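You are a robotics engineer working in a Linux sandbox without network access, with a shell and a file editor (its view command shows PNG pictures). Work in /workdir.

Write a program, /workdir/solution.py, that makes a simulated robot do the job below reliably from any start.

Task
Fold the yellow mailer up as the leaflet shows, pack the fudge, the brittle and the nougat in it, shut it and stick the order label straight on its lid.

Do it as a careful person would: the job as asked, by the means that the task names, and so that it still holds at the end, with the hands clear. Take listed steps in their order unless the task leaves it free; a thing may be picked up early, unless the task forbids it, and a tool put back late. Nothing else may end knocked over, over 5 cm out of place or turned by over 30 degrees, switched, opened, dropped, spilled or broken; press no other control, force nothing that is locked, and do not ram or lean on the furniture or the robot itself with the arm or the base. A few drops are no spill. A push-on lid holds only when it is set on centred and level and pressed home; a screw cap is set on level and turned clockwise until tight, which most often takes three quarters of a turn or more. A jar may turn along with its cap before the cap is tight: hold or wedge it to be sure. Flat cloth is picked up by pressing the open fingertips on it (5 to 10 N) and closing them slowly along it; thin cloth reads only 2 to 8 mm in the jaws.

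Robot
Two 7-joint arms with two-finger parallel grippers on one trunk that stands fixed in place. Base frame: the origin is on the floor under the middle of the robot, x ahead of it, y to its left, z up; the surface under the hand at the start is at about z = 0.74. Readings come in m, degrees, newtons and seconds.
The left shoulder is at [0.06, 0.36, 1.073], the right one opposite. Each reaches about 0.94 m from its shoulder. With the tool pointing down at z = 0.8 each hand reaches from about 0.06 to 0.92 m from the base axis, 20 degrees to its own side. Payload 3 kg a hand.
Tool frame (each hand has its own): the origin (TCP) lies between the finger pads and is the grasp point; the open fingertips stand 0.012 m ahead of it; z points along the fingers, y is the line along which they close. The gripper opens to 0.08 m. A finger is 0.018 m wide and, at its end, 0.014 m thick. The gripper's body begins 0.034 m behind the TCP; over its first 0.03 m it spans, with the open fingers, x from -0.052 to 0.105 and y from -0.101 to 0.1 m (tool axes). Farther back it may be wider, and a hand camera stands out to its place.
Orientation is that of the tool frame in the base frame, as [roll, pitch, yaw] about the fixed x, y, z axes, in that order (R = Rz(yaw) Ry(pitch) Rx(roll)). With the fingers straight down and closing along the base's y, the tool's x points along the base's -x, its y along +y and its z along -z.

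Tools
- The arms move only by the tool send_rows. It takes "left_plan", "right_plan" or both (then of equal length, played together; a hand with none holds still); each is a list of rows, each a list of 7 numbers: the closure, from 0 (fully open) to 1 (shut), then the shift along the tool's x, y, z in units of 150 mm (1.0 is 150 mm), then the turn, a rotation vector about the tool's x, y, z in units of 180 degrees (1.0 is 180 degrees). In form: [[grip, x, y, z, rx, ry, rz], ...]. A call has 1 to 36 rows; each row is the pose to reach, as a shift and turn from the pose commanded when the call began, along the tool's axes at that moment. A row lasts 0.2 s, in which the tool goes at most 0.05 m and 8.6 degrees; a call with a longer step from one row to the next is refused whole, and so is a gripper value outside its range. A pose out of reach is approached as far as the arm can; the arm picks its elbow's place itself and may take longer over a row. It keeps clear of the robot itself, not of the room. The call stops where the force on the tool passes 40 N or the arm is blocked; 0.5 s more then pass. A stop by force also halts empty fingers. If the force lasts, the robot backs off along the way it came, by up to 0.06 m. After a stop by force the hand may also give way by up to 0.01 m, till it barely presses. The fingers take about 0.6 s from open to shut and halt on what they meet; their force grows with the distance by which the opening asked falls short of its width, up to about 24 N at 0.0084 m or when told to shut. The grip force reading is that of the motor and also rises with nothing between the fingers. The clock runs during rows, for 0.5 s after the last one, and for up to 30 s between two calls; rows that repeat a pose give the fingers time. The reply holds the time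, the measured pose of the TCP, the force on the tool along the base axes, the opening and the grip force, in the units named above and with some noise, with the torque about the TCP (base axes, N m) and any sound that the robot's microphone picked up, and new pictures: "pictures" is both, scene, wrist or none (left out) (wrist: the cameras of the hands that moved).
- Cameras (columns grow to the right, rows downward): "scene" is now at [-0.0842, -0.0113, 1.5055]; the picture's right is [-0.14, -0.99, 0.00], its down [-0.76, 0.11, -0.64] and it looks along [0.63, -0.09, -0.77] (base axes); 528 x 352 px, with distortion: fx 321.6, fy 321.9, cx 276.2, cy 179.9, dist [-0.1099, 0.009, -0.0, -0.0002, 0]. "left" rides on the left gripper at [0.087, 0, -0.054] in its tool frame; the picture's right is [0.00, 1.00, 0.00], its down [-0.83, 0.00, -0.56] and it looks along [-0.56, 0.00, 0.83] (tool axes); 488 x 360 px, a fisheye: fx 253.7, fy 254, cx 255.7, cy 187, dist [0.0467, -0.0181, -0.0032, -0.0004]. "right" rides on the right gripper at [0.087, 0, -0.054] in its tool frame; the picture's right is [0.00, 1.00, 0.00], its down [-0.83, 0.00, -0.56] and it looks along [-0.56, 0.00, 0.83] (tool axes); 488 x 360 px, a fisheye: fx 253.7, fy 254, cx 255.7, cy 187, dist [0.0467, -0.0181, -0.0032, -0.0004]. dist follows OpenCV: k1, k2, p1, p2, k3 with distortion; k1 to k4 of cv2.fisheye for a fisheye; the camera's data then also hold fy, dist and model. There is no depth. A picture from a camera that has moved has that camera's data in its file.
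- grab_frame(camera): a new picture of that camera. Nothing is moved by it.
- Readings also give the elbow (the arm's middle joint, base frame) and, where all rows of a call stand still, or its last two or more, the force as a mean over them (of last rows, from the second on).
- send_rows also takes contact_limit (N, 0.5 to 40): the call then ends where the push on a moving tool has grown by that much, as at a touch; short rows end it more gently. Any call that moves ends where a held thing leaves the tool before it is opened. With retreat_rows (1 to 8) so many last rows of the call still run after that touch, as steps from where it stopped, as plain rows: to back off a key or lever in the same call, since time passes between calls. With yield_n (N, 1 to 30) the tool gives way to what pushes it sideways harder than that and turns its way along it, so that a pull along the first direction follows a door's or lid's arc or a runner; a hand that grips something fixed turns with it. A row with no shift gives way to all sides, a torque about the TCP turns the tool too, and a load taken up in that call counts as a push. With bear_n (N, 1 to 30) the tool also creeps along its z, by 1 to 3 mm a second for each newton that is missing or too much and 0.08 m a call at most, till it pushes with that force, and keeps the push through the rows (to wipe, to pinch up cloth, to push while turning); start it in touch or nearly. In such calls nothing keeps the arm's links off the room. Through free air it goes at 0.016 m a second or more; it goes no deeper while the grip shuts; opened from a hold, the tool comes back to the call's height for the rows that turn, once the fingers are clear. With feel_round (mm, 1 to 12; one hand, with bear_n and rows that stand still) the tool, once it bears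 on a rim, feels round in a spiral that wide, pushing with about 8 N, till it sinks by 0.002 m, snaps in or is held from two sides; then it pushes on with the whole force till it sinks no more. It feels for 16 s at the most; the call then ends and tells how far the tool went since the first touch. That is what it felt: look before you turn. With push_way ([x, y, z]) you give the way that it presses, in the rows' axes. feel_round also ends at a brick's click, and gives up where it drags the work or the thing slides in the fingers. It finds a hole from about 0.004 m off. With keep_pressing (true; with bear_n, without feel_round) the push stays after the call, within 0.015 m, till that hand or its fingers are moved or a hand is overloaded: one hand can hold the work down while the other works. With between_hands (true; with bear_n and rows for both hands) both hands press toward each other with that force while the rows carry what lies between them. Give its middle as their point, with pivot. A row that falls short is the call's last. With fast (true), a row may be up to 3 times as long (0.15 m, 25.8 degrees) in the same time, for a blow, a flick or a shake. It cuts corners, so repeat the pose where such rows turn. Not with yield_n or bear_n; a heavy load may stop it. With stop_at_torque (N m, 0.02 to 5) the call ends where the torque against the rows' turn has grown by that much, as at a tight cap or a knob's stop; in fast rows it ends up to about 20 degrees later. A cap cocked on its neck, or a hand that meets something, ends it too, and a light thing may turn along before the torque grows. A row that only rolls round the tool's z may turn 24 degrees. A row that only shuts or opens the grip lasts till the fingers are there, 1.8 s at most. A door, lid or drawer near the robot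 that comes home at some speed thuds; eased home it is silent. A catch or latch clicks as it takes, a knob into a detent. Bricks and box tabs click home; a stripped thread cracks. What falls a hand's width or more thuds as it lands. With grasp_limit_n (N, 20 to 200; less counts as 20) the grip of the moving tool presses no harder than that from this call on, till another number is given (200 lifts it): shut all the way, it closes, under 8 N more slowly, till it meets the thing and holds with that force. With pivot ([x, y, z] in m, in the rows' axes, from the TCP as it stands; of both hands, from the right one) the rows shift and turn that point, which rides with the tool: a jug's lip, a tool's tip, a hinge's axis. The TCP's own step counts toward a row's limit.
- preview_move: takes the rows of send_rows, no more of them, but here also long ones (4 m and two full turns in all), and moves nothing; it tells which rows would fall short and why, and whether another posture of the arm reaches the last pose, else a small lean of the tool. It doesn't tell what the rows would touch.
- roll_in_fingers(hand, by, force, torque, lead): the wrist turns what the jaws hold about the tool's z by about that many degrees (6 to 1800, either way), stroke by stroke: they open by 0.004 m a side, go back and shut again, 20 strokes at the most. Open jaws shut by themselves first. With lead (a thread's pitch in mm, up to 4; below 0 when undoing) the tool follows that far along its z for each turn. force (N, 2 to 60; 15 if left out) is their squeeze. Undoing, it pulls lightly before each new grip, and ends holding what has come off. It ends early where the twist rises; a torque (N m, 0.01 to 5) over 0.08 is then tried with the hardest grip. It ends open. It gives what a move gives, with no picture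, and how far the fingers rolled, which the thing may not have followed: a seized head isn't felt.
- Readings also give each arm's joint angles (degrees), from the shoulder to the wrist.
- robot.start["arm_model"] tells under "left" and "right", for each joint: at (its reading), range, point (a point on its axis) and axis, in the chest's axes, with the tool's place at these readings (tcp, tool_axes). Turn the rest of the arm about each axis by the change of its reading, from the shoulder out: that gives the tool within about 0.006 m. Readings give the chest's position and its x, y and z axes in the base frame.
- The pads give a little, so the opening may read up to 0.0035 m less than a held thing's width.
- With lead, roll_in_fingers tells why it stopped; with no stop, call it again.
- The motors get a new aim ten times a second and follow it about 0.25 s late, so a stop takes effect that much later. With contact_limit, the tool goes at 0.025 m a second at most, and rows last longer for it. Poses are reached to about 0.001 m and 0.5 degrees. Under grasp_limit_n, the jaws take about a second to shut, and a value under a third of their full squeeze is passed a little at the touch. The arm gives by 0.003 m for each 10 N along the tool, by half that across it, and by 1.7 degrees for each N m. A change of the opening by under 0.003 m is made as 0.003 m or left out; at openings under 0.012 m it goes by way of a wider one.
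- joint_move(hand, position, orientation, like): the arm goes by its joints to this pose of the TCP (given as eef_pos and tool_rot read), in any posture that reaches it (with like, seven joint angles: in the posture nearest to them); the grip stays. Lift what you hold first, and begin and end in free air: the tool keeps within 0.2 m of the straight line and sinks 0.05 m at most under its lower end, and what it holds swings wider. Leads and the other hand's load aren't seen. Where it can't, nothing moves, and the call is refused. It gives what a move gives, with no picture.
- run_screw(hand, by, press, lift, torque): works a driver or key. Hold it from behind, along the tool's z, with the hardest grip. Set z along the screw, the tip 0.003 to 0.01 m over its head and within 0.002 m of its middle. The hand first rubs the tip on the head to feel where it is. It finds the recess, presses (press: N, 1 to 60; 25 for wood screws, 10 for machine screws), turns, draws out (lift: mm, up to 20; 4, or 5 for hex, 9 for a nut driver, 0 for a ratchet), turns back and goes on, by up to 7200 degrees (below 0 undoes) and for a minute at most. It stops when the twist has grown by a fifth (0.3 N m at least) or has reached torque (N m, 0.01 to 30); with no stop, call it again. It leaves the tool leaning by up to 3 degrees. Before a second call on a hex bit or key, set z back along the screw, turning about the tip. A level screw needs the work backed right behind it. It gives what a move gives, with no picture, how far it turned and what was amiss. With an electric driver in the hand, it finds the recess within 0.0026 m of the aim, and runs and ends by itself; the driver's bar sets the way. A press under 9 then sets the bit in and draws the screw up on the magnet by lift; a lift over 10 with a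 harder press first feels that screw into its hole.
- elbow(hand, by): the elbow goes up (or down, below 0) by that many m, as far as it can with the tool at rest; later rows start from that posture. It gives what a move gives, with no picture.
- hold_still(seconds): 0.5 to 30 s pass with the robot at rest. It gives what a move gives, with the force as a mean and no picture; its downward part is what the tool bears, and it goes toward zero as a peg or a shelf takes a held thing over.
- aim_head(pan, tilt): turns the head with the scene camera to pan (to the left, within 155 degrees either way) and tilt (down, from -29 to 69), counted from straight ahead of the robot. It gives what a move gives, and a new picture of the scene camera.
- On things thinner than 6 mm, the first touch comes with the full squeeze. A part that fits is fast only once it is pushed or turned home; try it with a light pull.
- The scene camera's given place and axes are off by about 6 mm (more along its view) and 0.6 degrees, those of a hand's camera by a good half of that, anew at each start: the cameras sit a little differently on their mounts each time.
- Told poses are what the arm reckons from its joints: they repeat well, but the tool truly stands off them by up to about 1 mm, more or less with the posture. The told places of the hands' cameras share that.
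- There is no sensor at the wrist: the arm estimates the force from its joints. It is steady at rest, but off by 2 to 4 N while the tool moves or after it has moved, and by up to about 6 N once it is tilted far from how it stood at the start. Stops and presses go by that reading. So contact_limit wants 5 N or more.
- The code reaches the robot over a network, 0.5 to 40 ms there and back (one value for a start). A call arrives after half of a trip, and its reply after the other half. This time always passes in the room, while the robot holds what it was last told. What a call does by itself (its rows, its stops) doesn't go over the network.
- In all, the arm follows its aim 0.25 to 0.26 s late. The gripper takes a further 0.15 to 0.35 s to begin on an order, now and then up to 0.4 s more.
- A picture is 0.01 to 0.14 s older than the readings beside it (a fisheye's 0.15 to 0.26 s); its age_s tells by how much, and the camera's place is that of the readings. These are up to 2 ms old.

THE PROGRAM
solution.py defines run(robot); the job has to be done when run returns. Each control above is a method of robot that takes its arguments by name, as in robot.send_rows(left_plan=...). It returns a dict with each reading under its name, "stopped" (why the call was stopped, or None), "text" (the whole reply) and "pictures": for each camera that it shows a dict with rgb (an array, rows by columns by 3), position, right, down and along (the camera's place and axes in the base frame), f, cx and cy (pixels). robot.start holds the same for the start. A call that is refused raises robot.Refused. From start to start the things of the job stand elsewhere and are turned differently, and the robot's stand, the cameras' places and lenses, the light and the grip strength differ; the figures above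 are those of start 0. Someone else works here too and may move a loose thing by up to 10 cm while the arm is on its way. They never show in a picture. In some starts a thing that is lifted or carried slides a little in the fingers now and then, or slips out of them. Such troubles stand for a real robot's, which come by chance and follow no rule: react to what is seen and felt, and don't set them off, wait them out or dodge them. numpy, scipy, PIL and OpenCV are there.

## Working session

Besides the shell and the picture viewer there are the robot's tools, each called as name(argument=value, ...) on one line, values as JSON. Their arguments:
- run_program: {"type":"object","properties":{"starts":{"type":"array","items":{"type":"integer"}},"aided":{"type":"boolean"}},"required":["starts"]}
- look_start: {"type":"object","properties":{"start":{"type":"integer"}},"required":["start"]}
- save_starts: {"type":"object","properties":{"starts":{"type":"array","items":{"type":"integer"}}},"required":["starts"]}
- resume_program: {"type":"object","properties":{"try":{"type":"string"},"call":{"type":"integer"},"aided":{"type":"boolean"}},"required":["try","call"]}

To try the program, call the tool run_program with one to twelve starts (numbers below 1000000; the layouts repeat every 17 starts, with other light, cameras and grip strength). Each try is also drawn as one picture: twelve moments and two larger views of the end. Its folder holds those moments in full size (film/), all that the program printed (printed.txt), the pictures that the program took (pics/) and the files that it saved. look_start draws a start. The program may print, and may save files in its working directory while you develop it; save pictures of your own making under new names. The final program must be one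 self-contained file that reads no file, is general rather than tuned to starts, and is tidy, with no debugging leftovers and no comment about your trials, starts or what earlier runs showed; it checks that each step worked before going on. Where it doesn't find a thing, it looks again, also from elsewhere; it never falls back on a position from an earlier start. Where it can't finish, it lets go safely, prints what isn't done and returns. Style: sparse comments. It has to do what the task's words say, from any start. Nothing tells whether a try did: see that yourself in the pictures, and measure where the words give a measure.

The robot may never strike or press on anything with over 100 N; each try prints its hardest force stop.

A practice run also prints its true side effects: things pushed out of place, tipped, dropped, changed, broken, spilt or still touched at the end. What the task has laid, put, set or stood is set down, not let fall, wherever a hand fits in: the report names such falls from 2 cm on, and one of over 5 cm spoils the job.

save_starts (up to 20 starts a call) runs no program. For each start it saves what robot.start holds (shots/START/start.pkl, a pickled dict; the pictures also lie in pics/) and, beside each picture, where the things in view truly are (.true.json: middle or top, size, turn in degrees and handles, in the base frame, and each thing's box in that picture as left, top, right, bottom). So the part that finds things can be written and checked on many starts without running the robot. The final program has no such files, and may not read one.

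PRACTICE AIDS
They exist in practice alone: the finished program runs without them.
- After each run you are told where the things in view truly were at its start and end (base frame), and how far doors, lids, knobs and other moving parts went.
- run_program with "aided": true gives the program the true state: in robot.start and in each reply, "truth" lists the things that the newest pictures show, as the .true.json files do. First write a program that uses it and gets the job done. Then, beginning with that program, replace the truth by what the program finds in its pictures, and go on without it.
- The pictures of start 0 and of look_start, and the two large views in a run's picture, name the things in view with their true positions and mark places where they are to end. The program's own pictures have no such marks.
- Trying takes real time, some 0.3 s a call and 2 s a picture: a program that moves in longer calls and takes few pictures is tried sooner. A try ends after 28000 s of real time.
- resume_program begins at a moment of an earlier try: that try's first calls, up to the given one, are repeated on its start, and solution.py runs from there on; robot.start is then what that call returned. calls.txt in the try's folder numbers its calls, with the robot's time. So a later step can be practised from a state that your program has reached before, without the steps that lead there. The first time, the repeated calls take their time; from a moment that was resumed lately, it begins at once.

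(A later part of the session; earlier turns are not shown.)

```bash
cd /workdir; RUN=074 P=1 W=400 ./lg 38 | grep -A6 "at label" ; grep -n "def label_grip" -A75 src/d_lid.py; grep -n "def sight_label" -A110 src/g_steps.py
```

```text
at label 1045.8  <543,40 y-89 t0>  R[287,112,85] F[1.5,0.1,1.6] g31.7/0
STOP stopped in row 5 (right hand): the force on the tool passed its limit at 40 N off 5 1047.1  <543,40 y-89 t0>  R[288,114,94] F[1.5,1.0,1.1] g0.3/20 l[1,-33,-20,155,-13,57,-9] r[-37,40,44,120,114,24,-32]
BLOCKED stopped in row 5 (right hand): the force on the tool passed its limit at 40 N
STOP stopped in row 9 (right hand): the force on the tool passed its limit at 40 N off 15 1049.4  <543,40 y-89 t0>  R[318,140,102] F[2.8,1.1,2.7] g22.1/0 l[1,-33,-20,155,-13,57,-9] r[-38,41,43,116,105,24,-23]
look#58 call 721 t=1071.2 share=0.98 [-0.8,0.1,-0.2]
label#59 share=0.29 [-12,-8.4,159] [292,170,163]
label#60 share=0.28 [-12,-8.7,159] [292,170,163]
108:def label_grip(F, v, h, gap):
109-    """The lower finger's tip at the label's end. The hand comes from the side, but bends the label only lengthwise."""
110-    straight = F.pose((14, v, h), 180, (0, -38), gap, at=(0, -gap / 2))
111-    return Pose.of(straight.p, straight.R @ turn((0, 52, 0)), gap)
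112-
113-
114-def peel(a, F, hand):
115-    before = label_grip(F, -54, 80, 32)
116-    a.go(hand, before.but((0, 0, 50), lean=0.3 * before.lean), before, label_grip(F, -54, 66, 32))
117-    a.go(hand, label_grip(F, -39, 66, 32), step=8); rep(a, 'at label')
118-    a.go(hand, *[label_grip(F, -28 - 0.34 * gap, 83.5 - 0.55 * gap, gap) for gap in (24, 16, 8, 0, 0, 0)]); rep(a, 'pinched')
119-    a.go(hand, label_grip(F, -24, 92, 0), label_grip(F, -4, 124, 0), step=4)
120-    a.go(hand, label_grip(F, -4, 165, 0), step=6); rep(a, 'peeled')
121-    a.holds(hand, 0.15, 2)
122-
123-
124-def lay_label(a, L):
125-    """Lays the label's free end on the lid, where the left hand presses it on while the right one gets free of the glue."""
126-    def finger(h):
127-        return L.pose((-4, 21, h), 122, (-30, 33), 0)
128-    a.play({'right': [label_grip(L, 2, 165, 0)], 'left': [finger(150).but(L.R @ (-150, 30, 0))]})
129-    a.go('right', label_grip(L, 2, 126, 0)); rep(a, 'over')
130-    a.go('right', *[label_grip(L, v, h, 0) for v, h in ((2, 115), (-8.5, 103), (-15.5, 92), (-19.5, 82))], step=2.5); rep(a, 'laid')
131-    a.go('left', finger(100).but(L.R @ (-50, 20, 0)), finger(80)); rep(a, 'above')
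132-    a.go('left', *[finger(64)] * 4, step=2); rep(a, 'pressed')
133-    a.go('right', *[label_grip(L, -19.5, 82, gap) for gap in (4, 8, 12, 16, 20, 20, 20)]); rep(a, 'open')
134-    a.go('right', label_grip(L, -55, 82, 20), step=2); rep(a, 'drawn')
135-    a.go('right', label_grip(L, -70, 140, 20))
136-    a.go('left', finger(80), step=4)
137-    a.go('left', finger(150).but(L.R @ (-150, 30, 0)))
138-
139-
140-def smooth_label(a, L, hand):
141-    a.go(hand, L.pose((0, 26, 120), -90, gap=0))
142-    for u, v in ((0, 28), (14, 28), (-14, 28), (-14, 9), (14, 9), (14, -9), (-14, -9), (-14, -28), (14, -28)):
143-        a.go(hand, L.pose((u, v, 66), -90, gap=0), step=12)
144-        a.go(hand, *[L.pose((u, v, h), -90, gap=0) for h in (57, 57, 57, 66)], step=3)
145-    a.go(hand, L.pose((0, 0, 120), -90, gap=0))
146-
147-
148-SQUEEZE = 4.5
149-
150-
151-def sweet_grip(F, az, h, gap):
152-    return Pose(F.o + (0, 0, TIP + h), az, gap=gap)
153-
154-
155-def lower(a, hand, pose, slack):
156-    """Goes down to the pose, or until something bears the hand no more than `slack` above it."""
157-    try:
158-        a.go(hand, pose, step=5, contact_limit=9)
159-    except Blocked:
160-        if a.aim[hand].p[2] > pose.p[2] + slack:
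161-            raise
162-
163-
164-def open_and_rise(a, hand, gap, shift=(0, 0, 0)):
165-    opened = a.aim[hand].but(shift, gap=gap)
166-    a.go(hand, *[opened] * 4, opened.but((0, 0, 85)))
167-
168-
169-def pick(a, F, hand, az, width):
170-    gap = min(width + 26, 80)
171-    a.go(hand, sweet_grip(F, az, 26, gap))
172-    lower(a, hand, sweet_grip(F, az, 7, gap), 3)
173-    a.go(hand, *[sweet_grip(F, az, 7, width - SQUEEZE)] * 4); rep(a, 'gripped')
174-    a.holds(hand, width - 6, width + 3, 3)
175-    a.go(hand, sweet_grip(F, az, 30, width - SQUEEZE), step=12)
176-
177-
178-def set_down(a, F, hand, az, width):
179-    a.go(hand, sweet_grip(F, az, 30, width - SQUEEZE), step=35)
180-    a.holds(hand, width - 6, width + 3, 3)
181-    lower(a, hand, sweet_grip(F, az, 7.5, width - SQUEEZE), 10); rep(a, 'down')
182-    open_and_rise(a, hand, min(width + 18, 80))
183-
198:    def sight_label(self, frame, h):
199-        """The label's frame as the right hand's camera sees it from over this place, or None."""
200-        for _ in range(2):
201-            self.travel({'right': frame.pose((0, 40, h + 60), -90, gap=80)}, elbows_for('right', frame))
202-            view, = self.views('right')
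203-            found, share = fit_label(view, frame, h)
204-            labelled(self, view, found, share)
205-            if share > 0.6:
206-                return found
207-            frame = found
208-
209-    def stick_label(self):
210-        for n in range(4):
211-            try:
212-                self.travel(ASIDE)
213-                self.look()
214-                scene, = self.views('scene')
215-                F = self.sight_label(find_label(scene, self.table.open) or self.label, FEEDER)
216-                if not F:
217-                    continue
218-                self.perform(lambda a, _: peel(a, F, 'right'), elbows=elbows_for('right', F))
219-                self.look()
220-                self.perform(lambda a, B: lay_label(a, B.sub(*LABEL_PLACE)), elbows=-20)
221-                self.watch()
222-                F = self.sight_label(self.box.frame.sub(*LABEL_PLACE), 60)
223-                if F:
224-                    self.perform(lambda a, _: smooth_label(a, F, 'right'), elbows=0)
225-                    return
226-            except Blocked as trouble:
227-                log('BLOCKED', trouble)
228-                self.withdraw()
229-        raise Failed('the label was not seen on the lid')
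230-
231-
232-def run(robot):
233-    job = Job(Spy(robot))
234-    steps = [('find the things', job.survey), ('fold the front wall', job.fold_front_wall),
235-             ('fold the back wall', job.fold_back_wall), ('fold the side walls', job.fold_side_walls),
236-             ('pack the sweets', job.pack_sweets), ('shut the mailer', job.shut), ('stick the label on', job.stick_label)]
237-    steps = staged(job, steps)
238-    try:
239-        while steps:
240-            steps[0][1]()
241-            steps.pop(0)
242-    except (Failed, Blocked, robot.Refused) as trouble:
243-        print(f'Not done ({trouble}):', ', '.join(name for name, _ in steps)); log(traceback.format_exc())
244-    with suppress(Blocked, robot.Refused):
245-        job.withdraw()
246-        job.travel(ASIDE)
```

```bash
cd /workdir; ls runs | tail -14; d=runs/074_start38; ls $d | head -30; sed -n 700,725p $d/calls.txt | cut -c1-260; ls $d/pics | tail -20
```

```text
073_start31
073_start77
074_start18
074_start25
074_start30
074_start32
074_start33
074_start38
074_start39
074_start41
074_start44
074_start45
074_start46
074_start48
calls.txt
cell0.pkl
cell1.pkl
cell2.pkl
cell3.pkl
cell4.pkl
cell5.pkl
film
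film.png
log.txt
look001.pkl
look002.pkl
look003.pkl
look004.pkl
look005.pkl
look006.pkl
look007.pkl
look008.pkl
look009.pkl
look010.pkl
look011.pkl
look012.pkl
look013.pkl
look014.pkl
look015.pkl
look016.pkl
look017.pkl
look018.pkl
look019.pkl
look020.pkl
700 1037.0 s grab_frame
701 1038.2 s send_rows
702 1040.0 s send_rows
703 1041.3 s send_rows
704 1042.3 s hold_still
705 1042.3 s grab_frame
706 1042.4 s grab_frame
707 1044.8 s send_rows
708 1045.8 s send_rows
709 1047.1 s send_rows
710 1049.4 s send_rows
711 1053.9 s send_rows
712 1055.4 s send_rows
713 1058.3 s joint_move
714 1060.7 s send_rows
715 1062.2 s send_rows
716 1067.1 s joint_move
717 1070.2 s send_rows
718 1071.2 s hold_still
719 1071.2 s grab_frame
720 1071.3 s grab_frame
721 1071.4 s grab_frame
722 1072.7 s hold_still
723 1072.7 s grab_frame
724 1077.3 s send_rows
725 1079.2 s send_rows
774_right.json
774_right.png
776_scene.json
776_scene.png
782_right.json
782_right.png
785_right.json
785_right.png
790_scene.json
790_scene.png
791_left.json
791_left.png
792_right.json
792_right.png
794_scene.json
794_scene.png
800_right.json
800_right.png
803_right.json
803_right.png
```

```bash
cd /workdir; d=runs/074_start38; ls $d/pics | tr '\n' ' ' | tail -c 900; echo; ls $d/film; cat dev/sh.py; grep -n "label" $d/log.txt | head -20 | cut -c1-300
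```

```text
_scene.png 692_right.json 692_right.png 703_scene.json 703_scene.png 704_right.json 704_right.png 722_scene.json 722_scene.png 723_left.json 723_left.png 724_right.json 724_right.png 727_scene.json 727_scene.png 728_left.json 728_left.png 729_right.json 729_right.png 731_scene.json 731_scene.png 735_right.json 735_right.png 740_scene.json 740_scene.png 741_right.json 741_right.png 754_scene.json 754_scene.png 755_left.json 755_left.png 756_right.json 756_right.png 758_scene.json 758_scene.png 764_right.json 764_right.png 767_right.json 767_right.png 772_scene.json 772_scene.png 773_left.json 773_left.png 774_right.json 774_right.png 776_scene.json 776_scene.png 782_right.json 782_right.png 785_right.json 785_right.png 790_scene.json 790_scene.png 791_left.json 791_left.png 792_right.json 792_right.png 794_scene.json 794_scene.png 800_right.json 800_right.png 803_right.json 803_right.png 
00_0s.png
01_110s.png
02_311s.png
03_427s.png
04_613s.png
05_708s.png
06_800s.png
07_911s.png
08_1030s.png
09_1071s.png
10_1094s.png
11_1142s.png
import sys,glob
from PIL import Image
d=sorted(glob.glob('/workdir/runs/'+sys.argv[1]))[-1]; cols=int(sys.argv[2]); F=[glob.glob(d+'/pics/'+n+'*.png')[0] for n in sys.argv[3:]]
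I=[Image.open(f).convert('RGB') for f in F]; w,h=max(i.size[0] for i in I),max(i.size[1] for i in I)
o=Image.new('RGB',(w*cols,h*-(-len(I)//cols)))
for k,i in enumerate(I): o.paste(i,(k%cols*w,k//cols*h))
o.save('/workdir/v/a.png')
224:label#56 share=0.95 [-0.8,0.3,0.5] [285,147,-18]
227:at label 1045.8  <543,40 y-89 t0>  R[287,112,85] F[1.5,0.1,1.6] g31.7/0
232:label#59 share=0.29 [-12,-8.4,159] [292,170,163]
233:label#60 share=0.28 [-12,-8.7,159] [292,170,163]
235:label#62 share=0.29 [-12,-8.4,159] [293,170,163]
236:label#63 share=0.28 [-13,-8.4,159] [292,170,163]
238:label#65 share=0.30 [-13,-8.6,158] [293,169,162]
239:label#66 share=0.27 [-13,-8.4,158] [293,170,162]
247:  File "solution.py", line 1666, in stick_label
248:    raise Failed('the label was not seen on the lid')
249:<run_path>.Failed: the label was not seen on the lid
```

```bash
cd /workdir; for s in 18 25 30 32 33 38 39 41 44 45 46 48; do echo "--- $s"; RUN=074 P=1 W=330 ./lg $s | grep -E "^label#|at label|^peeled|<lambda>" | cut -c1-220 ; done
```

```text
--- 18
label#50 share=0.95 [0.1,0.7,0.4] [360,-156,-1.0]
== <lambda>() 946.7  <558,29 y-89 t0>  R[375,-201,149] F[1.0,1.6,-0.8] g31.6/0 l[-10,-31,-9,155,-6,56,-15] r[-22,-23,26,173,57,32,23]
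at label 950.0  <558,29 y-89 t0>  R[376,-186,86] F[-0.1,-1.8,-0.1] g31.6/0
peeled 956.8  <558,29 y-89 t0>  R[376,-164,175] F[0.4,-1.7,-1.6] g0.3/42
== <lambda>() 969.1  <558,29 y-89 t0>  L[-134,57,159] F[-0.3,-1.2,-1.3] g0.0/30 R[40,-4.4,175] F[-0.3,-1.8,0.7] g0.3/42 l[12,35,-3,96,36,82,-154] r[-107,-22,137,130,126,47,-4]
label#55 share=0.79 [0.2,1.6,-0.2] [25,5.0,-1.1]
== <lambda>() 1010.7  <557,29 y-89 t0>  R[26,31,132] F[0.4,1.7,-0.9] g0.0/32 l[22,-2,-10,131,0,51,-78] r[35,30,-1,107,1,43,34]
--- 25
label#48 share=0.95 [0.4,1.4,-0.1] [326,82,-24]
== <lambda>() 894.6 rwt=86 riw=93 <539,94 y-89 t0>  R[321,30,149] F[-0.3,0.3,-0.6] g31.6/0 l[0,-32,-20,155,-12,56,-10] r[17,11,0,140,32,14,80]
at label 898.0 rwt=86 riw=93 <539,94 y-89 t0>  R[327,43,85] F[-2.2,1.1,1.2] g31.6/0
peeled 904.8 rwt=86 riw=93 <539,94 y-89 t0>  R[336,64,174] F[-2.0,1.0,1.0] g0.4/34
== <lambda>() 919.0 rwt=86 liw=87 riw=93 <539,94 y-89 t0>  L[-134,58,159] F[0.6,0.3,-0.5] g0.0/24 R[39,-6.0,175] F[-2.6,0.9,0.6] g0.4/34 l[15,32,-13,101,36,85,-162] r[58,21,-20,125,132,36,-9]
label#53 share=0.84 [0.4,0.7,-0.3] [24,0.7,-1.9]
== <lambda>() 956.8 rwt=86 riw=93 liw=87 <540,95 y-89 t0>  R[26,26,132] F[0.1,-0.0,0.4] g0.0/26 l[20,-7,-16,137,-2,50,-84] r[42,34,-2,101,2,45,41]
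--- 30
label#59 share=0.93 [-0.8,0.8,-0.2] [352,-214,18]
== <lambda>() 1120.1  <536,-31 y-85 t0>  R[378,-258,150] F[-0.6,0.9,1.4] g31.8/0 l[2,-33,-21,155,-14,57,-8] r[-48,-29,31,174,45,48,-9]
at label 1123.5  <536,-31 y-85 t0>  R[373,-243,85] F[1.2,-3.3,0.3] g31.8/0
peeled 1130.4  <536,-31 y-85 t0>  R[366,-222,175] F[-1.4,-1.4,1.2] g0.4/24
== <lambda>() 1144.1  <536,-31 y-85 t0>  L[-137,58,159] F[-2.5,0.6,0.0] g0.0/18 R[36,-5.3,175] F[0.1,-1.5,0.0] g0.4/24 l[29,32,-17,103,47,80,-154] r[46,13,-22,137,116,46,-10]
label#64 share=0.99 [-0.5,1.3,-0.4] [25,2.4,-0.2]
== <lambda>() 1182.9  <536,-31 y-85 t0>  R[25,28,132] F[-0.1,0.7,-1.3] g0.0/18 l[44,-3,-25,132,-2,50,-70] r[33,24,-2,118,1,38,26]
--- 32
label#47 share=0.98 [-0.4,1.9,0.1] [454,31,-11]
== <lambda>() 936.1 rwt=87 <537,31 y-88 t0>  R[459,-16,149] F[1.2,0.1,1.5] g31.5/0 l[1,-33,-20,155,-13,57,-9] r[-4,6,-6,144,39,28,36]
at label 939.5 rwt=87 <537,31 y-88 t0>  R[462,-0.4,85] F[1.4,-1.4,-1.0] g31.5/0
peeled 946.3 rwt=87 <537,31 y-88 t0>  R[466,21,174] F[-0.0,-0.4,-1.0] g0.4/37
== <lambda>() 962.0 rwt=87 <537,31 y-88 t0>  L[-133,58,159] F[-1.6,-0.3,1.4] g0.0/28 R[42,-3.8,175] F[-0.0,-0.7,-0.5] g0.4/37 l[19,32,-12,102,40,82,-157] r[44,16,-12,132,124,39,-11]
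label#52 share=0.85 [-1.0,1.3,0.4] [24,0.6,-0.0]
== <lambda>() 1001.2 rwt=87 <537,31 y-88 t0>  R[24,26,132] F[1.2,0.3,0.3] g0.0/28 l[27,-6,-16,135,-2,50,-77] r[39,28,-3,111,2,41,32]
--- 33
label#53 share=0.93 [-0.7,1.3,0.5] [378,31,-0.8]
== <lambda>() 990.8 rwt=86 riw=93 <554,43 y-85 t0>  R[391,-16,150] F[-0.8,-1.1,-1.0] g31.7/0 l[3,-33,-23,155,-15,57,-8] r[1,10,-2,137,36,31,35]
at label 994.2 rwt=86 riw=93 <554,43 y-85 t0>  R[391,-1.1,86] F[0.3,-2.2,-0.9] g31.7/0
peeled 1001.0 rwt=86 riw=93 <554,43 y-85 t0>  R[392,22,174] F[0.0,-0.7,-4.9] g0.4/36
== <lambda>() 1016.3 rwt=86 liw=87 riw=93 <554,43 y-85 t0>  L[-135,57,158] F[-1.7,0.4,-1.0] g0.0/29 R[39,-5.2,174] F[-0.7,-1.4,0.1] g0.4/36 l[12,31,-5,102,38,80,-154] r[38,18,-7,127,119,39,-9]
label#58 share=0.99 [-0.3,1.3,0.5] [24,3.1,1.0]
== <lambda>() 1054.1 rwt=86 riw=93 liw=87 <554,43 y-85 t0>  R[23,28,132] F[0.6,1.5,0.4] g0.0/20 l[19,-3,-9,133,-1,50,-80] r[37,31,-1,105,1,44,29]
--- 38
label#56 share=0.95 [-0.8,0.3,0.5] [285,147,-18]
== <lambda>() 1042.3  <543,40 y-89 t0>  R[283,96,149] F[0.8,0.4,1.5] g31.7/0 l[1,-33,-20,155,-13,57,-9] r[6,19,5,127,25,21,76]
at label 1045.8  <543,40 y-89 t0>  R[287,112,85] F[1.5,0.1,1.6] g31.7/0
label#59 share=0.29 [-12,-8.4,159] [292,170,163]
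label#60 share=0.28 [-12,-8.7,159] [292,170,163]
label#62 share=0.29 [-12,-8.4,159] [293,170,163]
label#63 share=0.28 [-13,-8.4,159] [292,170,163]
label#65 share=0.30 [-13,-8.6,158] [293,169,162]
label#66 share=0.27 [-13,-8.4,158] [293,170,162]
--- 39
label#51 share=0.96 [0.1,1.5,0.1] [413,-0.7,19]
== <lambda>() 927.0 rwt=86 riw=93 lwt=93 <556,38 y-86 t0>  R[442,-44,149] F[0.6,-0.3,-0.1] g32.4/0 l[-1,-32,-18,155,-11,56,-10] r[-1,9,-8,137,31,40,14]
at label 930.3 rwt=86 riw=93 lwt=93 <556,38 y-86 t0>  R[436,-29,85] F[0.9,0.4,2.2] g32.4/0
peeled 937.0 rwt=86 riw=93 lwt=93 <556,38 y-86 t0>  R[429,-8.4,174] F[-0.4,0.7,0.5] g0.3/32
== <lambda>() 949.1 lwt=93 rwt=86 liw=86 riw=93 <556,38 y-86 t0>  L[-136,58,159] F[-2.7,-2.2,-0.4] g0.0/24 R[37,-6.2,175] F[-1.2,-0.4,1.1] g0.3/32 l[21,34,-16,99,42,84,-158] r[39,18,-7,128,121,39,-10]
label#56 share=0.99 [-0.5,1.3,-0.2] [25,1.1,0.3]
== <lambda>() 988.2 rwt=86 riw=93 lwt=93 liw=86 <556,38 y-86 t0>  R[25,27,132] F[1.1,0.2,-1.0] g0.0/26 l[35,-3,-24,132,-1,50,-78] r[37,31,-2,106,1,43,31]
--- 41
label#45 share=0.98 [0.3,2.4,-0.4] [447,48,-24]
== <lambda>() 858.2 rwt=87 <564,-36 y-87 t0>  R[438,-1.3,149] F[-0.4,1.0,-0.9] g31.8/0 l[-9,-31,-10,155,-6,56,-14] r[-12,13,-2,135,36,27,48]
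at label 861.6 rwt=87 <564,-36 y-87 t0>  R[445,12,86] F[1.6,1.4,-2.3] g31.8/0
peeled 868.5 rwt=87 <564,-36 y-87 t0>  R[455,32,174] F[1.9,1.9,-3.4] g0.4/21
== <lambda>() 884.0 rwt=87 <564,-36 y-87 t0>  L[-137,57,159] F[-1.7,-0.0,0.7] g0.0/15 R[37,-5.0,175] F[1.1,2.8,-1.3] g0.4/21 l[12,36,2,94,37,78,-148] r[43,15,-21,134,115,46,-9]
label#50 share=0.89 [-0.1,2.7,0.1] [23,3.0,0.9]
== <lambda>() 922.2 rwt=87 <564,-36 y-87 t0>  R[23,28,132] F[-0.5,0.9,-0.6] g0.0/17 l[24,2,-6,127,0,52,-72] r[31,26,-2,113,1,40,25]
--- 44
label#51 share=0.96 [-0.2,0.6,0.0] [440,72,24]
== <lambda>() 982.2  <566,3 y-89 t0>  R[473,34,149] F[-0.8,0.1,-0.5] g31.6/0 l[-12,-31,-8,155,-5,56,-16] r[-13,19,-2,121,25,48,12]
at label 985.5  <566,3 y-89 t0>  R[466,48,86] F[-2.0,0.5,-0.4] g31.6/0
peeled 992.3  <566,3 y-89 t0>  R[458,68,174] F[-0.7,-0.5,-0.1] g0.4/43
== <lambda>() 1006.1 liw=87 <566,3 y-89 t0>  L[-134,56,159] F[-1.8,1.7,-0.1] g0.0/33 R[41,-5.5,175] F[-0.1,0.3,-1.3] g0.4/43 l[10,37,1,93,34,81,-151] r[38,16,-10,130,120,40,-10]
label#56 share=0.79 [-0.6,0.6,0.7] [23,6.4,-0.6]
== <lambda>() 1042.8 liw=87 <565,2 y-89 t0>  R[24,31,132] F[-0.7,0.0,-0.1] g0.0/32 l[22,0,-8,128,0,51,-76] r[34,29,-2,108,1,42,31]
--- 45
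label#48 share=0.97 [0.1,1.6,0.4] [404,110,36]
== <lambda>() 883.9  <543,22 y-90 t0>  R[443,76,150] F[1.2,-0.6,-0.4] g32.5/0 l[-10,-31,-9,155,-6,56,-15] r[-6,20,-4,119,24,50,8]
at label 887.6  <543,22 y-90 t0>  R[434,88,85] F[1.9,-4.1,-1.6] g32.5/0
peeled 894.4  <543,22 y-90 t0>  R[421,106,174] F[0.1,-0.7,-0.9] g0.3/29
== <lambda>() 908.3 liw=87 <543,22 y-90 t0>  L[-138,59,159] F[2.2,-0.5,1.2] g0.0/20 R[36,-4.2,174] F[0.2,-0.4,-0.5] g0.3/28 l[14,34,-5,98,36,82,-155] r[42,16,-10,132,127,37,-12]
label#53 share=0.85 [-0.2,1.2,-0.3] [24,4.0,-0.2]
== <lambda>() 946.5 liw=87 <543,21 y-90 t0>  R[24,30,132] F[1.6,-0.5,-1.6] g0.0/19 l[24,-4,-11,134,-1,50,-77] r[40,28,-5,111,3,41,33]
--- 46
label#42 share=0.95 [-0.7,1.5,0.5] [402,117,32]
== <lambda>() 818.7  <558,-2 y-88 t0>  R[439,81,149] F[-0.6,-0.2,0.4] g31.9/0 l[-12,-31,-7,155,-4,56,-16] r[-7,26,-4,111,24,52,10]
at label 822.1  <558,-2 y-88 t0>  R[430,93,85] F[1.5,-1.5,-0.8] g31.9/0
peeled 828.9  <558,-2 y-88 t0>  R[419,112,174] F[1.2,-1.7,-1.9] g0.4/27
== <lambda>() 843.3  <558,-2 y-88 t0>  L[-138,58,159] F[-0.9,0.9,-0.3] g0.0/20 R[37,-5.0,175] F[1.8,-1.9,-1.0] g0.4/27 l[21,36,-12,95,42,84,-154] r[40,16,-12,132,120,41,-10]
label#47 share=0.79 [-0.6,0.5,0.4] [25,2.4,-0.2]
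== <lambda>() 881.6  <559,-2 y-88 t0>  R[25,27,132] F[-0.1,0.4,-0.2] g0.0/21 l[38,-1,-23,130,0,51,-75] r[33,28,-1,111,0,41,31]
--- 48
label#50 share=0.96 [-2.0,0.6,0.1] [395,29,31]
== <lambda>() 961.6 rwt=86 riw=93 <560,11 y-92 t0>  R[431,-3.1,149] F[-0.7,0.3,0.9] g31.7/0 l[-15,-31,-4,155,-3,55,-17] r[-4,10,-7,136,28,43,8]
at label 965.0 rwt=86 riw=93 <560,11 y-92 t0>  R[422,10,85] F[-1.0,-0.7,1.3] g31.7/0
peeled 971.8 rwt=86 riw=93 <560,11 y-92 t0>  R[411,29,174] F[-1.6,0.8,0.0] g0.3/41
== <lambda>() 987.2 rwt=86 liw=87 riw=93 <560,11 y-92 t0>  L[-138,54,159] F[1.2,-2.7,0.1] g0.0/32 R[37,-6.6,175] F[-1.5,-0.2,1.2] g0.3/41 l[11,37,0,92,34,84,-153] r[40,16,-10,131,127,37,-12]
label#55 share=1.00 [-0.6,0.6,-0.3] [25,-0.6,0.9]
== <lambda>() 1026.5 rwt=86 riw=93 liw=87 <560,11 y-92 t0>  R[24,24,132] F[0.7,0.0,0.3] g0.0/33 l[23,-1,-10,131,0,51,-77] r[34,28,-1,110,1,42,34]
```

```bash
cd /workdir; d=runs/074_start38; sed -n 224,232p $d/log.txt | cut -c1-420; python dev/sh.py 074_start38 3 735 740 741 758 764 767; grep -n "def elbows_for" -A12 src/*.py; grep -n "def perform" -A50 src/f_job.py
```

```text
label#56 share=0.95 [-0.8,0.3,0.5] [285,147,-18]
look#57 call 706 t=1042.3 rt=5450 share=0.99 [2.5,0.0,-0.8]
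== <lambda>() 1042.3  <543,40 y-89 t0>  R[283,96,149] F[0.8,0.4,1.5] g31.7/0 l[1,-33,-20,155,-13,57,-9] r[6,19,5,127,25,21,76]
at label 1045.8  <543,40 y-89 t0>  R[287,112,85] F[1.5,0.1,1.6] g31.7/0
STOP stopped in row 5 (right hand): the force on the tool passed its limit at 40 N (the readings are from after the stop); the commanded pose is now the measured one off 5 1047.1  <543,40 y-89 t0>  R[288,114,94] F[1.5,1.0,1.1] g0.3/20 l[1,-33,-20,155,-13,57,-9] r[-37,40,44,120,114,24,-32]
BLOCKED stopped in row 5 (right hand): the force on the tool passed its limit at 40 N (the readings are from after the stop); the commanded pose is now the measured one
STOP stopped in row 9 (right hand): the force on the tool passed its limit at 40 N (the readings are from after the stop); the commanded pose is now the measured one off 15 1049.4  <543,40 y-89 t0>  R[318,140,102] F[2.8,1.1,2.7] g22.1/0 l[1,-33,-20,155,-13,57,-9] r[-38,41,43,116,105,24,-23]
look#58 call 721 t=1071.2 rt=5537 share=0.98 [-0.8,0.1,-0.2]
label#59 share=0.29 [-12,-8.4,159] [292,170,163]
src/f_job.py:19:def elbows_for(hand, frame):
src/f_job.py-20-    """Close to the shoulder, an arm needs its elbow out."""
src/f_job.py-21-    return np.interp(np.linalg.norm((frame.o - SHOULDER[hand])[:2]), (440, 520), (40, 0))
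src/f_job.py-22-
src/f_job.py-23-
src/f_job.py-24-class Cell:
src/f_job.py-25-    """The arms and cameras, and what they have found out about the table."""
src/f_job.py-26-
src/f_job.py-27-    def __init__(self, robot):
src/f_job.py-28-        self.robot, self.arms = robot, Arms(robot)
src/f_job.py-29-        self.mounts = {camera: np.zeros(7) for camera in ('scene', *HANDS)}
src/f_job.py-30-        self.box = self.table = self.label = self.holder = None
src/f_job.py-31-        self.sweets = {}
123:    def perform(self, gesture, *arguments, elbows=38):
124-        """Brings the hands to where a gesture begins, makes sure that the mailer is still there, and plays it."""
125-        for _ in range(4):
126-            B, rehearsal = self.box.frame, Rehearsal({self.holder: self.arms.aim[self.holder]} if self.holder else {})
127-            gesture(rehearsal, B, *arguments)
128-            firsts = {hand: next(step[hand] for step in rehearsal.steps if hand in step) for hand in rehearsal.aim if hand != self.holder}
129-            idle = {hand: self.station(hand) for hand in HANDS if hand != self.holder and hand not in firsts}
130-            self.travel({hand: pose for hand, pose in idle.items() if self.arms.aim[hand].p[2] < HIGH - 5})
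131-            self.travel(firsts, elbows)
132-            if not self.holder:
133-                self.look(cameras=('scene', *firsts))
134-            if apart(B, self.box.frame) > 40:
135-                raise Blocked('the mailer has been moved')
136-            if apart(B, self.box.frame) < 10:
137-                rep(self.arms, '== ' + gesture.__name__ + str(arguments))
138-                return gesture(self.arms, self.box.frame, *arguments)
139-        raise Blocked('the mailer does not lie still')
140-
141-    def survey(self):
142-        """Finds the flat mailer, calibrates the cameras on it and maps the table."""
143-        for pan in (None, 0, 20, -20):
144-            self.travel(ASIDE, direct=True)
145-            if pan is not None:
146-                self.robot.aim_head(pan=pan, tilt=52)
147-            scene, = views = self.views('scene')
148-            self.box = find_blank(scene)
149-            if not self.box:
150-                continue
151-            x, y, _ = self.box.frame.world((0, 48, 0))
152-            for dx, dy, z, az, lean in ((-100, 150, 980, 170, 0), (0, 140, 1010, 0, -25), (0, 150, 960, 90, 0)):
153-                self.arms.play({hand: [Pose((np.clip(x, 480, 560) + dx, y - dy * SIDE[hand], z), -az * SIDE[hand], (lean, 0))]
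154-                                for hand in HANDS}, step=90, swing=20, fast=True)
155-                views += self.views(*HANDS)
156-            self.box, share = calibrate(views, self.box)
157-            self.table = Table(scene, self.box)
158-            self.label = find_label(scene, self.table.open)
159-            surveyed(self, views, share)
160-            if share > 0.85 and self.label:
161-                self.table.add_feeder(self.label)
162-                self.note_sweets([scene])
163-                return
164-        raise Failed('the mailer and the label feeder were not both found')
165-
166-    def outside(self, points):
167-        u, v, _ = np.moveaxis(self.box.frame.local(points), -1, 0)
168-        return self.table.open(points) & ((abs(u) > 100) | (abs(v) > 62))
169-
170-    def note_sweets(self, views, names=SWEETS):
171-        for name in names:
172-            for view in views:
173-                found = find_sweet(view, name, self.outside)
```

View /workdir/v/a.png

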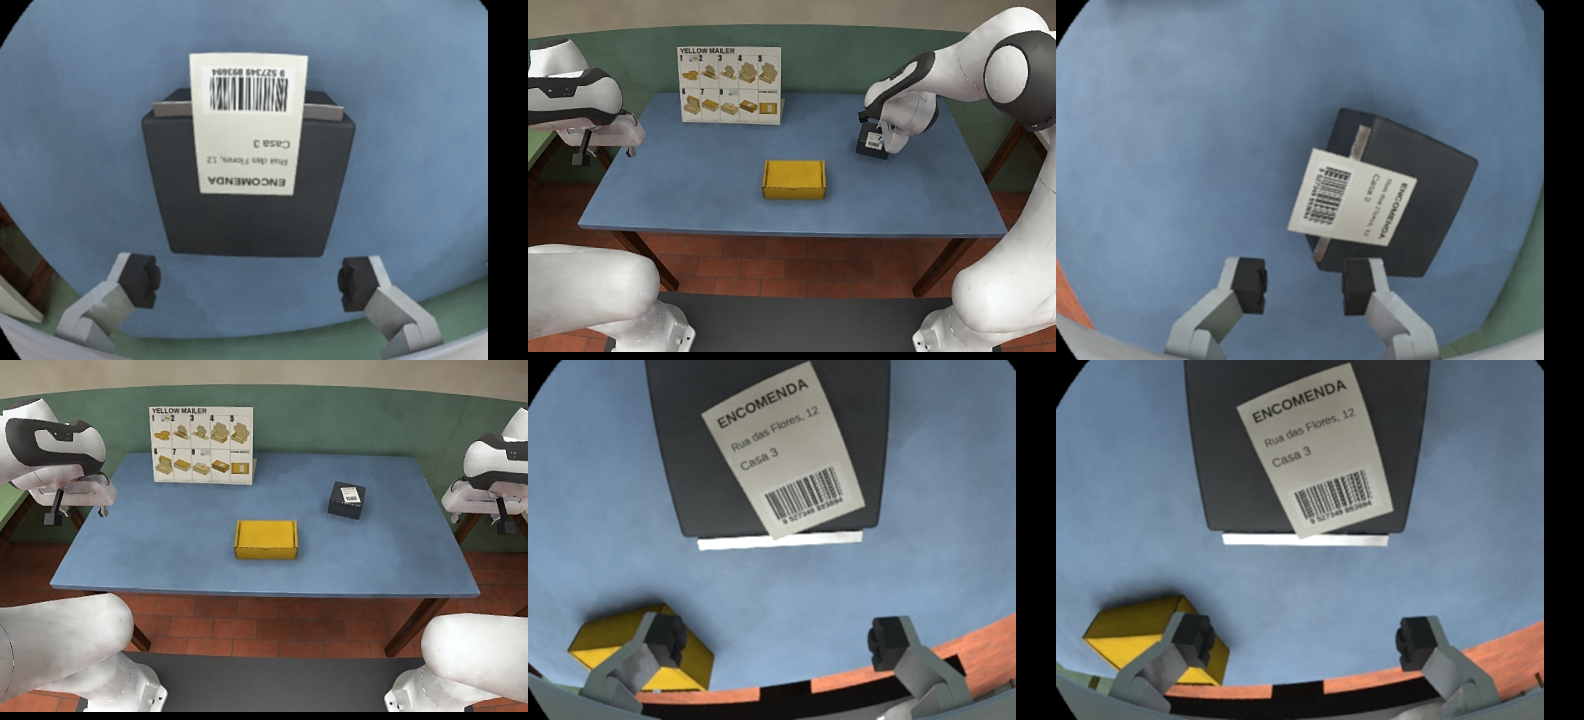

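```bash
cd /workdir; for f in runs/0[5-7]*/log.txt; do if grep -q "^at label" $f; then echo "$f $(grep -B1 -A2 '^at label' $f | head -4 | sed -e 's/.*R\[/R[/' | cut -c1-130 | sed -e 's/ l\[[^]]*\]//' | tr '\n' '|')"; fi; done | cut -c1-330 | tail -50; cat src/a_motion.py
```

```text
runs/059_start14/log.txt R[451,-21,169] F[0.7,-0.7,2.1] g32.3 r[87,-49,-111,128,10,62,14]|R[432,14,85] F[1.0,-1.0,-0.2] g32.3|R[433,12,93] F[0.6,-1.0,2.4] g0.4|R[421,34,175] F[-0.1,0.1,-1.1] g0.4|
runs/065_start1/log.txt R[402,-30,149] F[1.7,-0.9,-1.0] g32.4/0 r[-22,-24,27,174,58,32,23]|R[400,-15,85] F[3.4,3.9,0.3] g32.4/0|R[400,-14,96] F[1.2,7.1,10] g0.4/21|R[397,7.5,175] F[4.0,2.1,-0.6] g0.4/21|
runs/065_start13/log.txt R[382,-272,150] F[0.1,0.3,-1.5] g32.0/0 r[-51,-30,34,174,48,49,-10]|R[379,-256,85] F[0.8,-0.6,1.2] g32.0/0|R[379,-258,95] F[0.7,3.7,6.9] g0.3/35|R[374,-235,174] F[-0.2,-0.6,-1.1] g0.3/36|
runs/066_start13/log.txt R[394,-219,150] F[0.6,0.4,-0.9] g31.4/0 r[-52,-30,36,174,48,50,-10]|R[388,-205,85] F[1.0,-0.3,1.0] g31.4/0|R[388,-204,96] F[-4.0,5.7,11] g0.3/36|R[379,-185,175] F[0.4,1.0,0.4] g0.3/36|
runs/066_start15/log.txt R[461,-3.1,149] F[2.0,-0.3,0.5] g32.5/0 r[-4,6,-5,144,38,28,37]|R[463,12,85] F[3.9,-0.9,-0.8] g32.5/0|R[463,11,96] F[4.4,0.3,5.6] g0.3/22|R[466,34,174] F[2.6,-0.7,-1.4] g0.3/21|
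runs/066_start16/log.txt R[369,11,149] F[-1.2,-0.6,-0.1] g31.8/0 r[0,10,-1,138,35,30,36]|R[368,27,85] F[-0.6,-0.7,-0.1] g31.8/0|R[369,27,96] F[-1.9,4.7,7.3] g0.4/42|R[367,49,174] F[-1.2,0.0,-0.2] g0.4/42|
runs/066_start8/log.txt R[313,60,149] F[0.7,0.1,2.3] g31.6/0 r[8,11,8,140,27,13,84]|R[320,74,86] F[1.0,-1.9,0.6] g31.6/0|R[320,73,95] F[2.3,0.5,3.7] g0.3/32|R[328,95,175] F[2.0,-0.5,-1.8] g0.3/32|
runs/073_start17/log.txt R[487,-129,149] F[-0.9,-0.4,0.4] g32.1/0 r[-50,-8,32,158,42,34,16]|R[487,-113,86] F[2.2,-0.7,-0.9] g32.1/0|R[487,-114,96] F[1.2,0.1,6.8] g2.5/27|R[487,-92,175] F[1.8,-0.4,-2.6] g0.4/27|
runs/073_start19/log.txt R[495,6.8,150] F[1.0,-2.3,-0.4] g31.7/0 r[-15,18,-6,122,24,50,4]|R[488,20,86] F[1.3,-0.5,-1.5] g31.7/0|R[488,21,97] F[-0.4,3.9,6.3] g0.5/24|R[478,40,175] F[0.8,-1.1,-1.9] g0.5/24|
runs/073_start20/log.txt R[393,-121,149] F[1.0,-0.7,1.2] g32.1/0 r[-25,-8,25,160,47,27,28]|R[394,-105,85] F[1.6,0.5,-1.0] g32.1/0|R[393,-105,96] F[0.3,2.5,7.6] g0.3/39|R[394,-83,174] F[1.6,0.3,-0.1] g0.3/39|
runs/073_start23/log.txt R[300,124,149] F[0.2,-2.7,0.3] g32.0/0 r[-1,21,5,121,27,34,45]|R[297,140,85] F[2.1,-3.0,-0.6] g32.0/0|R[297,139,96] F[0.3,-1.1,3.9] g0.3/25|R[294,161,174] F[-1.0,-2.4,-2.2] g0.3/25|
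runs/073_start27/log.txt R[460,41,150] F[-1.3,-0.4,-0.7] g32.1/0 r[-11,19,-4,121,26,47,12]|R[455,55,86] F[0.8,-1.3,-0.9] g32.1/0|R[455,54,94] F[-1.2,2.1,2.6] g0.3/33|R[447,76,175] F[-0.8,-1.1,-3.3] g0.3/33|
runs/073_start77/log.txt R[382,-144,149] F[-1.6,-0.1,-0.4] g32.2/0 r[-17,-14,24,168,60,18,44]|R[387,-131,85] F[-0.2,-0.1,-1.3] g32.2/0|R[388,-129,97] F[0.9,6.5,9.2] g0.4/28|R[396,-110,174] F[-0.4,0.1,-1.4] g0.4/28|
runs/074_start18/log.txt R[375,-201,149] F[1.0,1.6,-0.8] g31.6/0 r[-22,-23,26,173,57,32,23]|R[376,-186,86] F[-0.1,-1.8,-0.1] g31.6/0|R[375,-185,97] F[0.6,4.9,12] g0.6/42|R[376,-164,175] F[0.4,-1.7,-1.6] g0.3/42|
runs/074_start25/log.txt R[321,30,149] F[-0.3,0.3,-0.6] g31.6/0 r[17,11,0,140,32,14,80]|R[327,43,85] F[-2.2,1.1,1.2] g31.6/0|R[326,42,93] F[-2.1,0.5,1.8] g0.4/34|R[336,64,174] F[-2.0,1.0,1.0] g0.4/34|
runs/074_start30/log.txt R[378,-258,150] F[-0.6,0.9,1.4] g31.8/0 r[-48,-29,31,174,45,48,-9]|R[373,-243,85] F[1.2,-3.3,0.3] g31.8/0|R[373,-243,96] F[-1.4,0.5,7.1] g0.4/24|R[366,-222,175] F[-1.4,-1.4,1.2] g0.4/24|
runs/074_start32/log.txt R[459,-16,149] F[1.2,0.1,1.5] g31.5/0 r[-4,6,-6,144,39,28,36]|R[462,-0.4,85] F[1.4,-1.4,-1.0] g31.5/0|R[463,-2.2,93] F[-0.8,-2.3,0.0] g0.4/37|R[466,21,174] F[-0.0,-0.4,-1.0] g0.4/37|
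runs/074_start33/log.txt R[391,-16,150] F[-0.8,-1.1,-1.0] g31.7/0 r[1,10,-2,137,36,31,35]|R[391,-1.1,86] F[0.3,-2.2,-0.9] g31.7/0|R[391,-1.3,95] F[1.7,1.5,3.4] g0.4/36|R[392,22,174] F[0.0,-0.7,-4.9] g0.4/36|
runs/074_start38/log.txt R[283,96,149] F[0.8,0.4,1.5] g31.7/0 r[6,19,5,127,25,21,76]|R[287,112,85] F[1.5,0.1,1.6] g31.7/0|R[288,114,94] F[1.5,1.0,1.1] g0.3/20 r[-37,40,44,120,114,24,-32]|BLOCKED stopped in row 5 (right hand): the force on the tool passed its limit at 40 N (the readings are from after the stop); the |
runs/074_start39/log.txt R[442,-44,149] F[0.6,-0.3,-0.1] g32.4/0 r[-1,9,-8,137,31,40,14]|R[436,-29,85] F[0.9,0.4,2.2] g32.4/0|R[437,-30,96] F[-1.4,3.6,8.3] g0.3/32|R[429,-8.4,174] F[-0.4,0.7,0.5] g0.3/32|
runs/074_start41/log.txt R[438,-1.3,149] F[-0.4,1.0,-0.9] g31.8/0 r[-12,13,-2,135,36,27,48]|R[445,12,86] F[1.6,1.4,-2.3] g31.8/0|R[445,11,93] F[0.9,2.7,-2.0] g0.4/21|R[455,32,174] F[1.9,1.9,-3.4] g0.4/21|
runs/074_start44/log.txt R[473,34,149] F[-0.8,0.1,-0.5] g31.6/0 r[-13,19,-2,121,25,48,12]|R[466,48,86] F[-2.0,0.5,-0.4] g31.6/0|R[467,48,97] F[-2.0,2.5,8.0] g0.4/42|R[458,68,174] F[-0.7,-0.5,-0.1] g0.4/43|
runs/074_start45/log.txt R[443,76,150] F[1.2,-0.6,-0.4] g32.5/0 r[-6,20,-4,119,24,50,8]|R[434,88,85] F[1.9,-4.1,-1.6] g32.5/0|R[436,87,93] F[-0.6,-2.3,0.1] g0.3/29|R[421,106,174] F[0.1,-0.7,-0.9] g0.3/29|
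runs/074_start46/log.txt R[439,81,149] F[-0.6,-0.2,0.4] g31.9/0 r[-7,26,-4,111,24,52,10]|R[430,93,85] F[1.5,-1.5,-0.8] g31.9/0|R[431,92,93] F[-0.4,-2.4,-1.4] g0.4/27|R[419,112,174] F[1.2,-1.7,-1.9] g0.4/27|
runs/074_start48/log.txt R[431,-3.1,149] F[-0.7,0.3,0.9] g31.7/0 r[-4,10,-7,136,28,43,8]|R[422,10,85] F[-1.0,-0.7,1.3] g31.7/0|R[423,8.5,92] F[-1.8,0.7,0.3] g0.3/41|R[411,29,174] F[-1.6,0.8,0.0] g0.3/41|
"""Folds the mailer, packs the three sweets, shuts it and labels it. Lengths in mm, angles in degrees."""
import re
from contextlib import suppress

import cv2
import numpy as np
from scipy import ndimage
from scipy.spatial import KDTree
from scipy.spatial.transform import Rotation

HANDS = ('left', 'right')
OTHER = {'left': 'right', 'right': 'left'}
HAND = {-1: 'left', 1: 'right'}
SIDE = {'left': -1, 'right': 1}
SHOULDER = {'left': np.array([60, 360, 1073]), 'right': np.array([60, -360, 1073])}
TABLE = 740
TIP = 12.2
FLIP = np.diag([1., -1., -1.])


class Failed(Exception):
    """The job can't go on."""


class Blocked(Exception):
    """A move was cut short."""


def sin(a):
    return np.sin(np.radians(a))


def cos(a):
    return np.cos(np.radians(a))


def wrap(a, span=360):
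    return (a + span / 2) % span - span / 2


def heading(v):
    return np.degrees(np.arctan2(v[1], v[0]))


def turn(vector):
    return cv2.Rodrigues(np.radians(np.asarray(vector, float)))[0]


def spin(a):
    return turn((0, 0, a))


def tilt(lean):
    return turn((-lean[1], lean[0], 0))


def arc(a0, a1, by=8):
    return np.linspace(a0, a1, int(np.ceil(abs(a1 - a0) / by)) + 1)


class Pose:
    """A TCP place, the hand camera's bearing, the way the hand leans, and the jaws' opening."""

    def __init__(self, p, az, lean=(0, 0), gap=None):
        self.p, self.az, self.lean, self.gap = np.array(p, float), az, np.array(lean, float), gap

    @staticmethod
    def of(p, R, gap):
        up = -R[:, 2]
        lean = up[:2] / max(np.hypot(*up[:2]), 1e-9) * np.degrees(np.arccos(min(1, up[2])))
        return Pose(p, heading(tilt(lean).T @ R[:, 0]), lean, gap)

    @property
    def R(self):
        return tilt(self.lean) @ spin(self.az) @ FLIP

    def but(self, shift=(0, 0, 0), **changes):
        return Pose(**{**vars(self), 'p': self.p + shift, **changes})


class Frame:
    """Level axes u, v, h with their origin on the table; with side = -1 the u axis is mirrored."""

    def __init__(self, origin, yaw, side=1):
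        self.o, self.yaw, self.side = np.array(origin, float), wrap(yaw), side
        self.R = spin(yaw) * (side, 1, 1)

    def world(self, p):
        return self.o + np.asarray(p, float) @ self.R.T

    def local(self, p):
        return (np.asarray(p, float) - self.o) @ self.R

    def sub(self, u, v, yaw=0):
        return Frame(self.world((u, v, 0)), self.yaw + self.side * yaw, self.side)

    def half(self, side):
        return Frame(self.o, self.yaw, side)

    def pose(self, p, az, lean=(0, 0), gap=None, at=(0, 0)):
        """The pose that puts the point `at` of the fingertips' end plane on p."""
        tcp = np.array(p, float) - tilt(lean) @ (at[0], at[1], -TIP)
        return Pose(self.world(tcp), self.yaw + (az if self.side > 0 else 180 - az), self.R[:2, :2] @ lean, gap)


ROOM = Frame((0, 0, TABLE), 0)


def wrist_turn(hand, p, az):
    """How far the last joint stands from the middle of its range."""
    out = p - SHOULDER[hand]
    return wrap(az - np.degrees(np.arctan2(out[..., 1], out[..., 0])) + 135 * SIDE[hand])


class Rehearsal:
    """Stands in for the arms and only notes the poses."""

    def __init__(self, aim=()):
        self.aim, self.steps, self.clicks = dict(aim), [], 0

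    def play(self, ways, **options):
        for i in range(max(map(len, ways.values()))):
            self.aim.update({hand: way[min(i, len(way) - 1)] for hand, way in ways.items()})
            self.steps.append(dict(self.aim))

    def go(self, hand, *way, **options):
        return self.play({hand: way}, **options)

    def wait(self, seconds):
        pass

    def holds(self, hand, low, high, force=0):
        pass


class Arms(Rehearsal):
    def __init__(self, robot):
        super().__init__()
        self.robot, self.reply = robot, robot.start
        self.aim = {hand: self.measured(hand) for hand in HANDS}

    def note(self, reply):
        self.reply = reply
        self.clicks += sum(line.count('click') for line in reply['text'].splitlines() if 'heard' in line)

    def gap(self, hand):
        return 1000 * self.reply[hand + '_finger_gap']

    def measured(self, hand):
        R = Rotation.from_euler('xyz', self.reply[hand + '_tool_rot'], degrees=True).as_matrix()
        return Pose.of(1000 * np.array(self.reply[hand + '_eef_pos']), R, self.gap(hand))

    def rows(self, hand, poses):
        p, R = self.aim[hand].p, self.aim[hand].R
        return [[float(np.clip(1 - q.gap / 80, 0, 1)), *map(float, (q.p - p) @ R / 150),
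                 *map(float, Rotation.from_matrix(R.T @ q.R).as_rotvec() / np.pi)] for q in poses]

    def interpolate(self, ways, step, swing):
        last = {hand: self.aim[hand] for hand in ways}
        paths = {hand: [] for hand in ways}
        for i in range(max(map(len, ways.values()))):
            legs, n = {}, 1
            for hand, way in ways.items():
                a, b = last[hand], way[min(i, len(way) - 1)]
                b = b.but(gap=a.gap if b.gap is None else b.gap)
                swung = wrist_turn(hand, b.p, b.az) - wrist_turn(hand, a.p, a.az)
                b.az = a.az + swung + wrap(b.az - a.az - swung)
                angle = abs(b.az - a.az) + np.linalg.norm(b.lean - a.lean)
                n = max(n, int(np.ceil(max(np.linalg.norm(b.p - a.p) / step, angle / swing) - 1e-6)))
                legs[hand], last[hand] = (a, b), b
            for hand, (a, b) in legs.items():
                paths[hand] += [Pose(a.p + t * (b.p - a.p), a.az + t * (b.az - a.az), a.lean + t * (b.lean - a.lean),
                                     a.gap + t * (b.gap - a.gap)) for t in np.arange(1, n + 1) / n]
        return paths

    def play(self, ways, step=45, swing=8.3, patience=0, **options):
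        """Moves each hand through its poses, in step with the other, and goes on after so many stops by force."""
        while len(next(iter(ways.values()))):
            paths = self.interpolate(ways, step, swing)
            turned = np.max([[abs(q.az - path[0].az) for q in path] for path in paths.values()], 0)
            size = int(np.argmax(np.r_[turned[:36] > 130, True]))
            self.note(self.robot.send_rows(**{hand + '_plan': self.rows(hand, path[:size]) for hand, path in paths.items()}, **options))
            stopped, text = self.reply['stopped'] or '', self.reply['text']
            if re.search(r'row \d+', stopped):
                size = min(size, int(re.search(r'row (\d+)', stopped)[1]))
            self.aim.update({hand: path[size - 1] for hand, path in paths.items()})
            off = max(np.linalg.norm(self.measured(hand).p - self.aim[hand].p) for hand in paths)
            if stopped or 'as far as the arm can' in text and off > 3:
                for hand in HANDS if stopped else paths:
                    self.aim[hand] = self.measured(hand).but(gap=self.aim[hand].gap)
                rep(self, 'STOP ' + stopped + ' off %.0f' % off)
                if stopped and 'left the tool' not in stopped:
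                    patience, size = patience - 1, size - 1
                if patience < 0 or off > (25 if stopped else 15):
                    raise Blocked(stopped or 'out of reach')
            ways = {hand: path[size:] for hand, path in paths.items()}

    def repose(self, hand, out, pose=None):
        """Sets the shoulder so that the elbow swings out by about this angle as the hand goes down, clear of the other arm."""
        q, pose = self.reply[hand + '_joint angles'], pose or self.aim[hand]
        bearing = SIDE[hand] * heading(pose.p - SHOULDER[hand])
        lack = out - (bearing - q[0] + q[2]) / 2
        if abs(lack) > 8 or abs(q[4]) > 45 or pose is not self.aim[hand]:
            out += np.clip(0.15 * lack, -7, 7)
            like = np.array([bearing - out, 0, out, 132, 0, 48, -45 - SIDE[hand] * wrist_turn(hand, pose.p, pose.az)])
            with suppress(self.robot.Refused):
                self.note(self.robot.joint_move(hand=hand, position=(pose.p / 1000).tolist(), like=like.tolist(),
                                                orientation=Rotation.from_matrix(pose.R).as_euler('xyz', degrees=True).tolist()))
                self.aim[hand] = pose.but(gap=self.aim[hand].gap)
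                if self.reply['stopped']:
                    self.aim.update({each: self.measured(each).but(gap=self.aim[each].gap) for each in HANDS}); rep(self, 'STOP joint move ' + self.reply['stopped'])

    def correct(self, hand):
        """Makes up for a hand that hangs in free air somewhere else than it was sent."""
        goal, now = self.aim[hand], self.measured(hand)
        if np.linalg.norm(goal.p - now.p) > 2.2 or np.trace(goal.R.T @ now.R) < 1 + 2 * cos(1.5):
            self.aim[hand] = now.but(gap=goal.gap); log('corrected', hand, fmt(now.p - goal.p))
            self.go(hand, goal)

    def wait(self, seconds):
        self.note(self.robot.hold_still(seconds=seconds))

    def holds(self, hand, low, high, force=0):
        if self.gap(hand) > high or self.reply[hand + '_grip_force'] < force:
            self.wait(1)
        if not low <= self.gap(hand) <= high or self.reply[hand + '_grip_force'] < force:
            raise Blocked('missed the grip')
```

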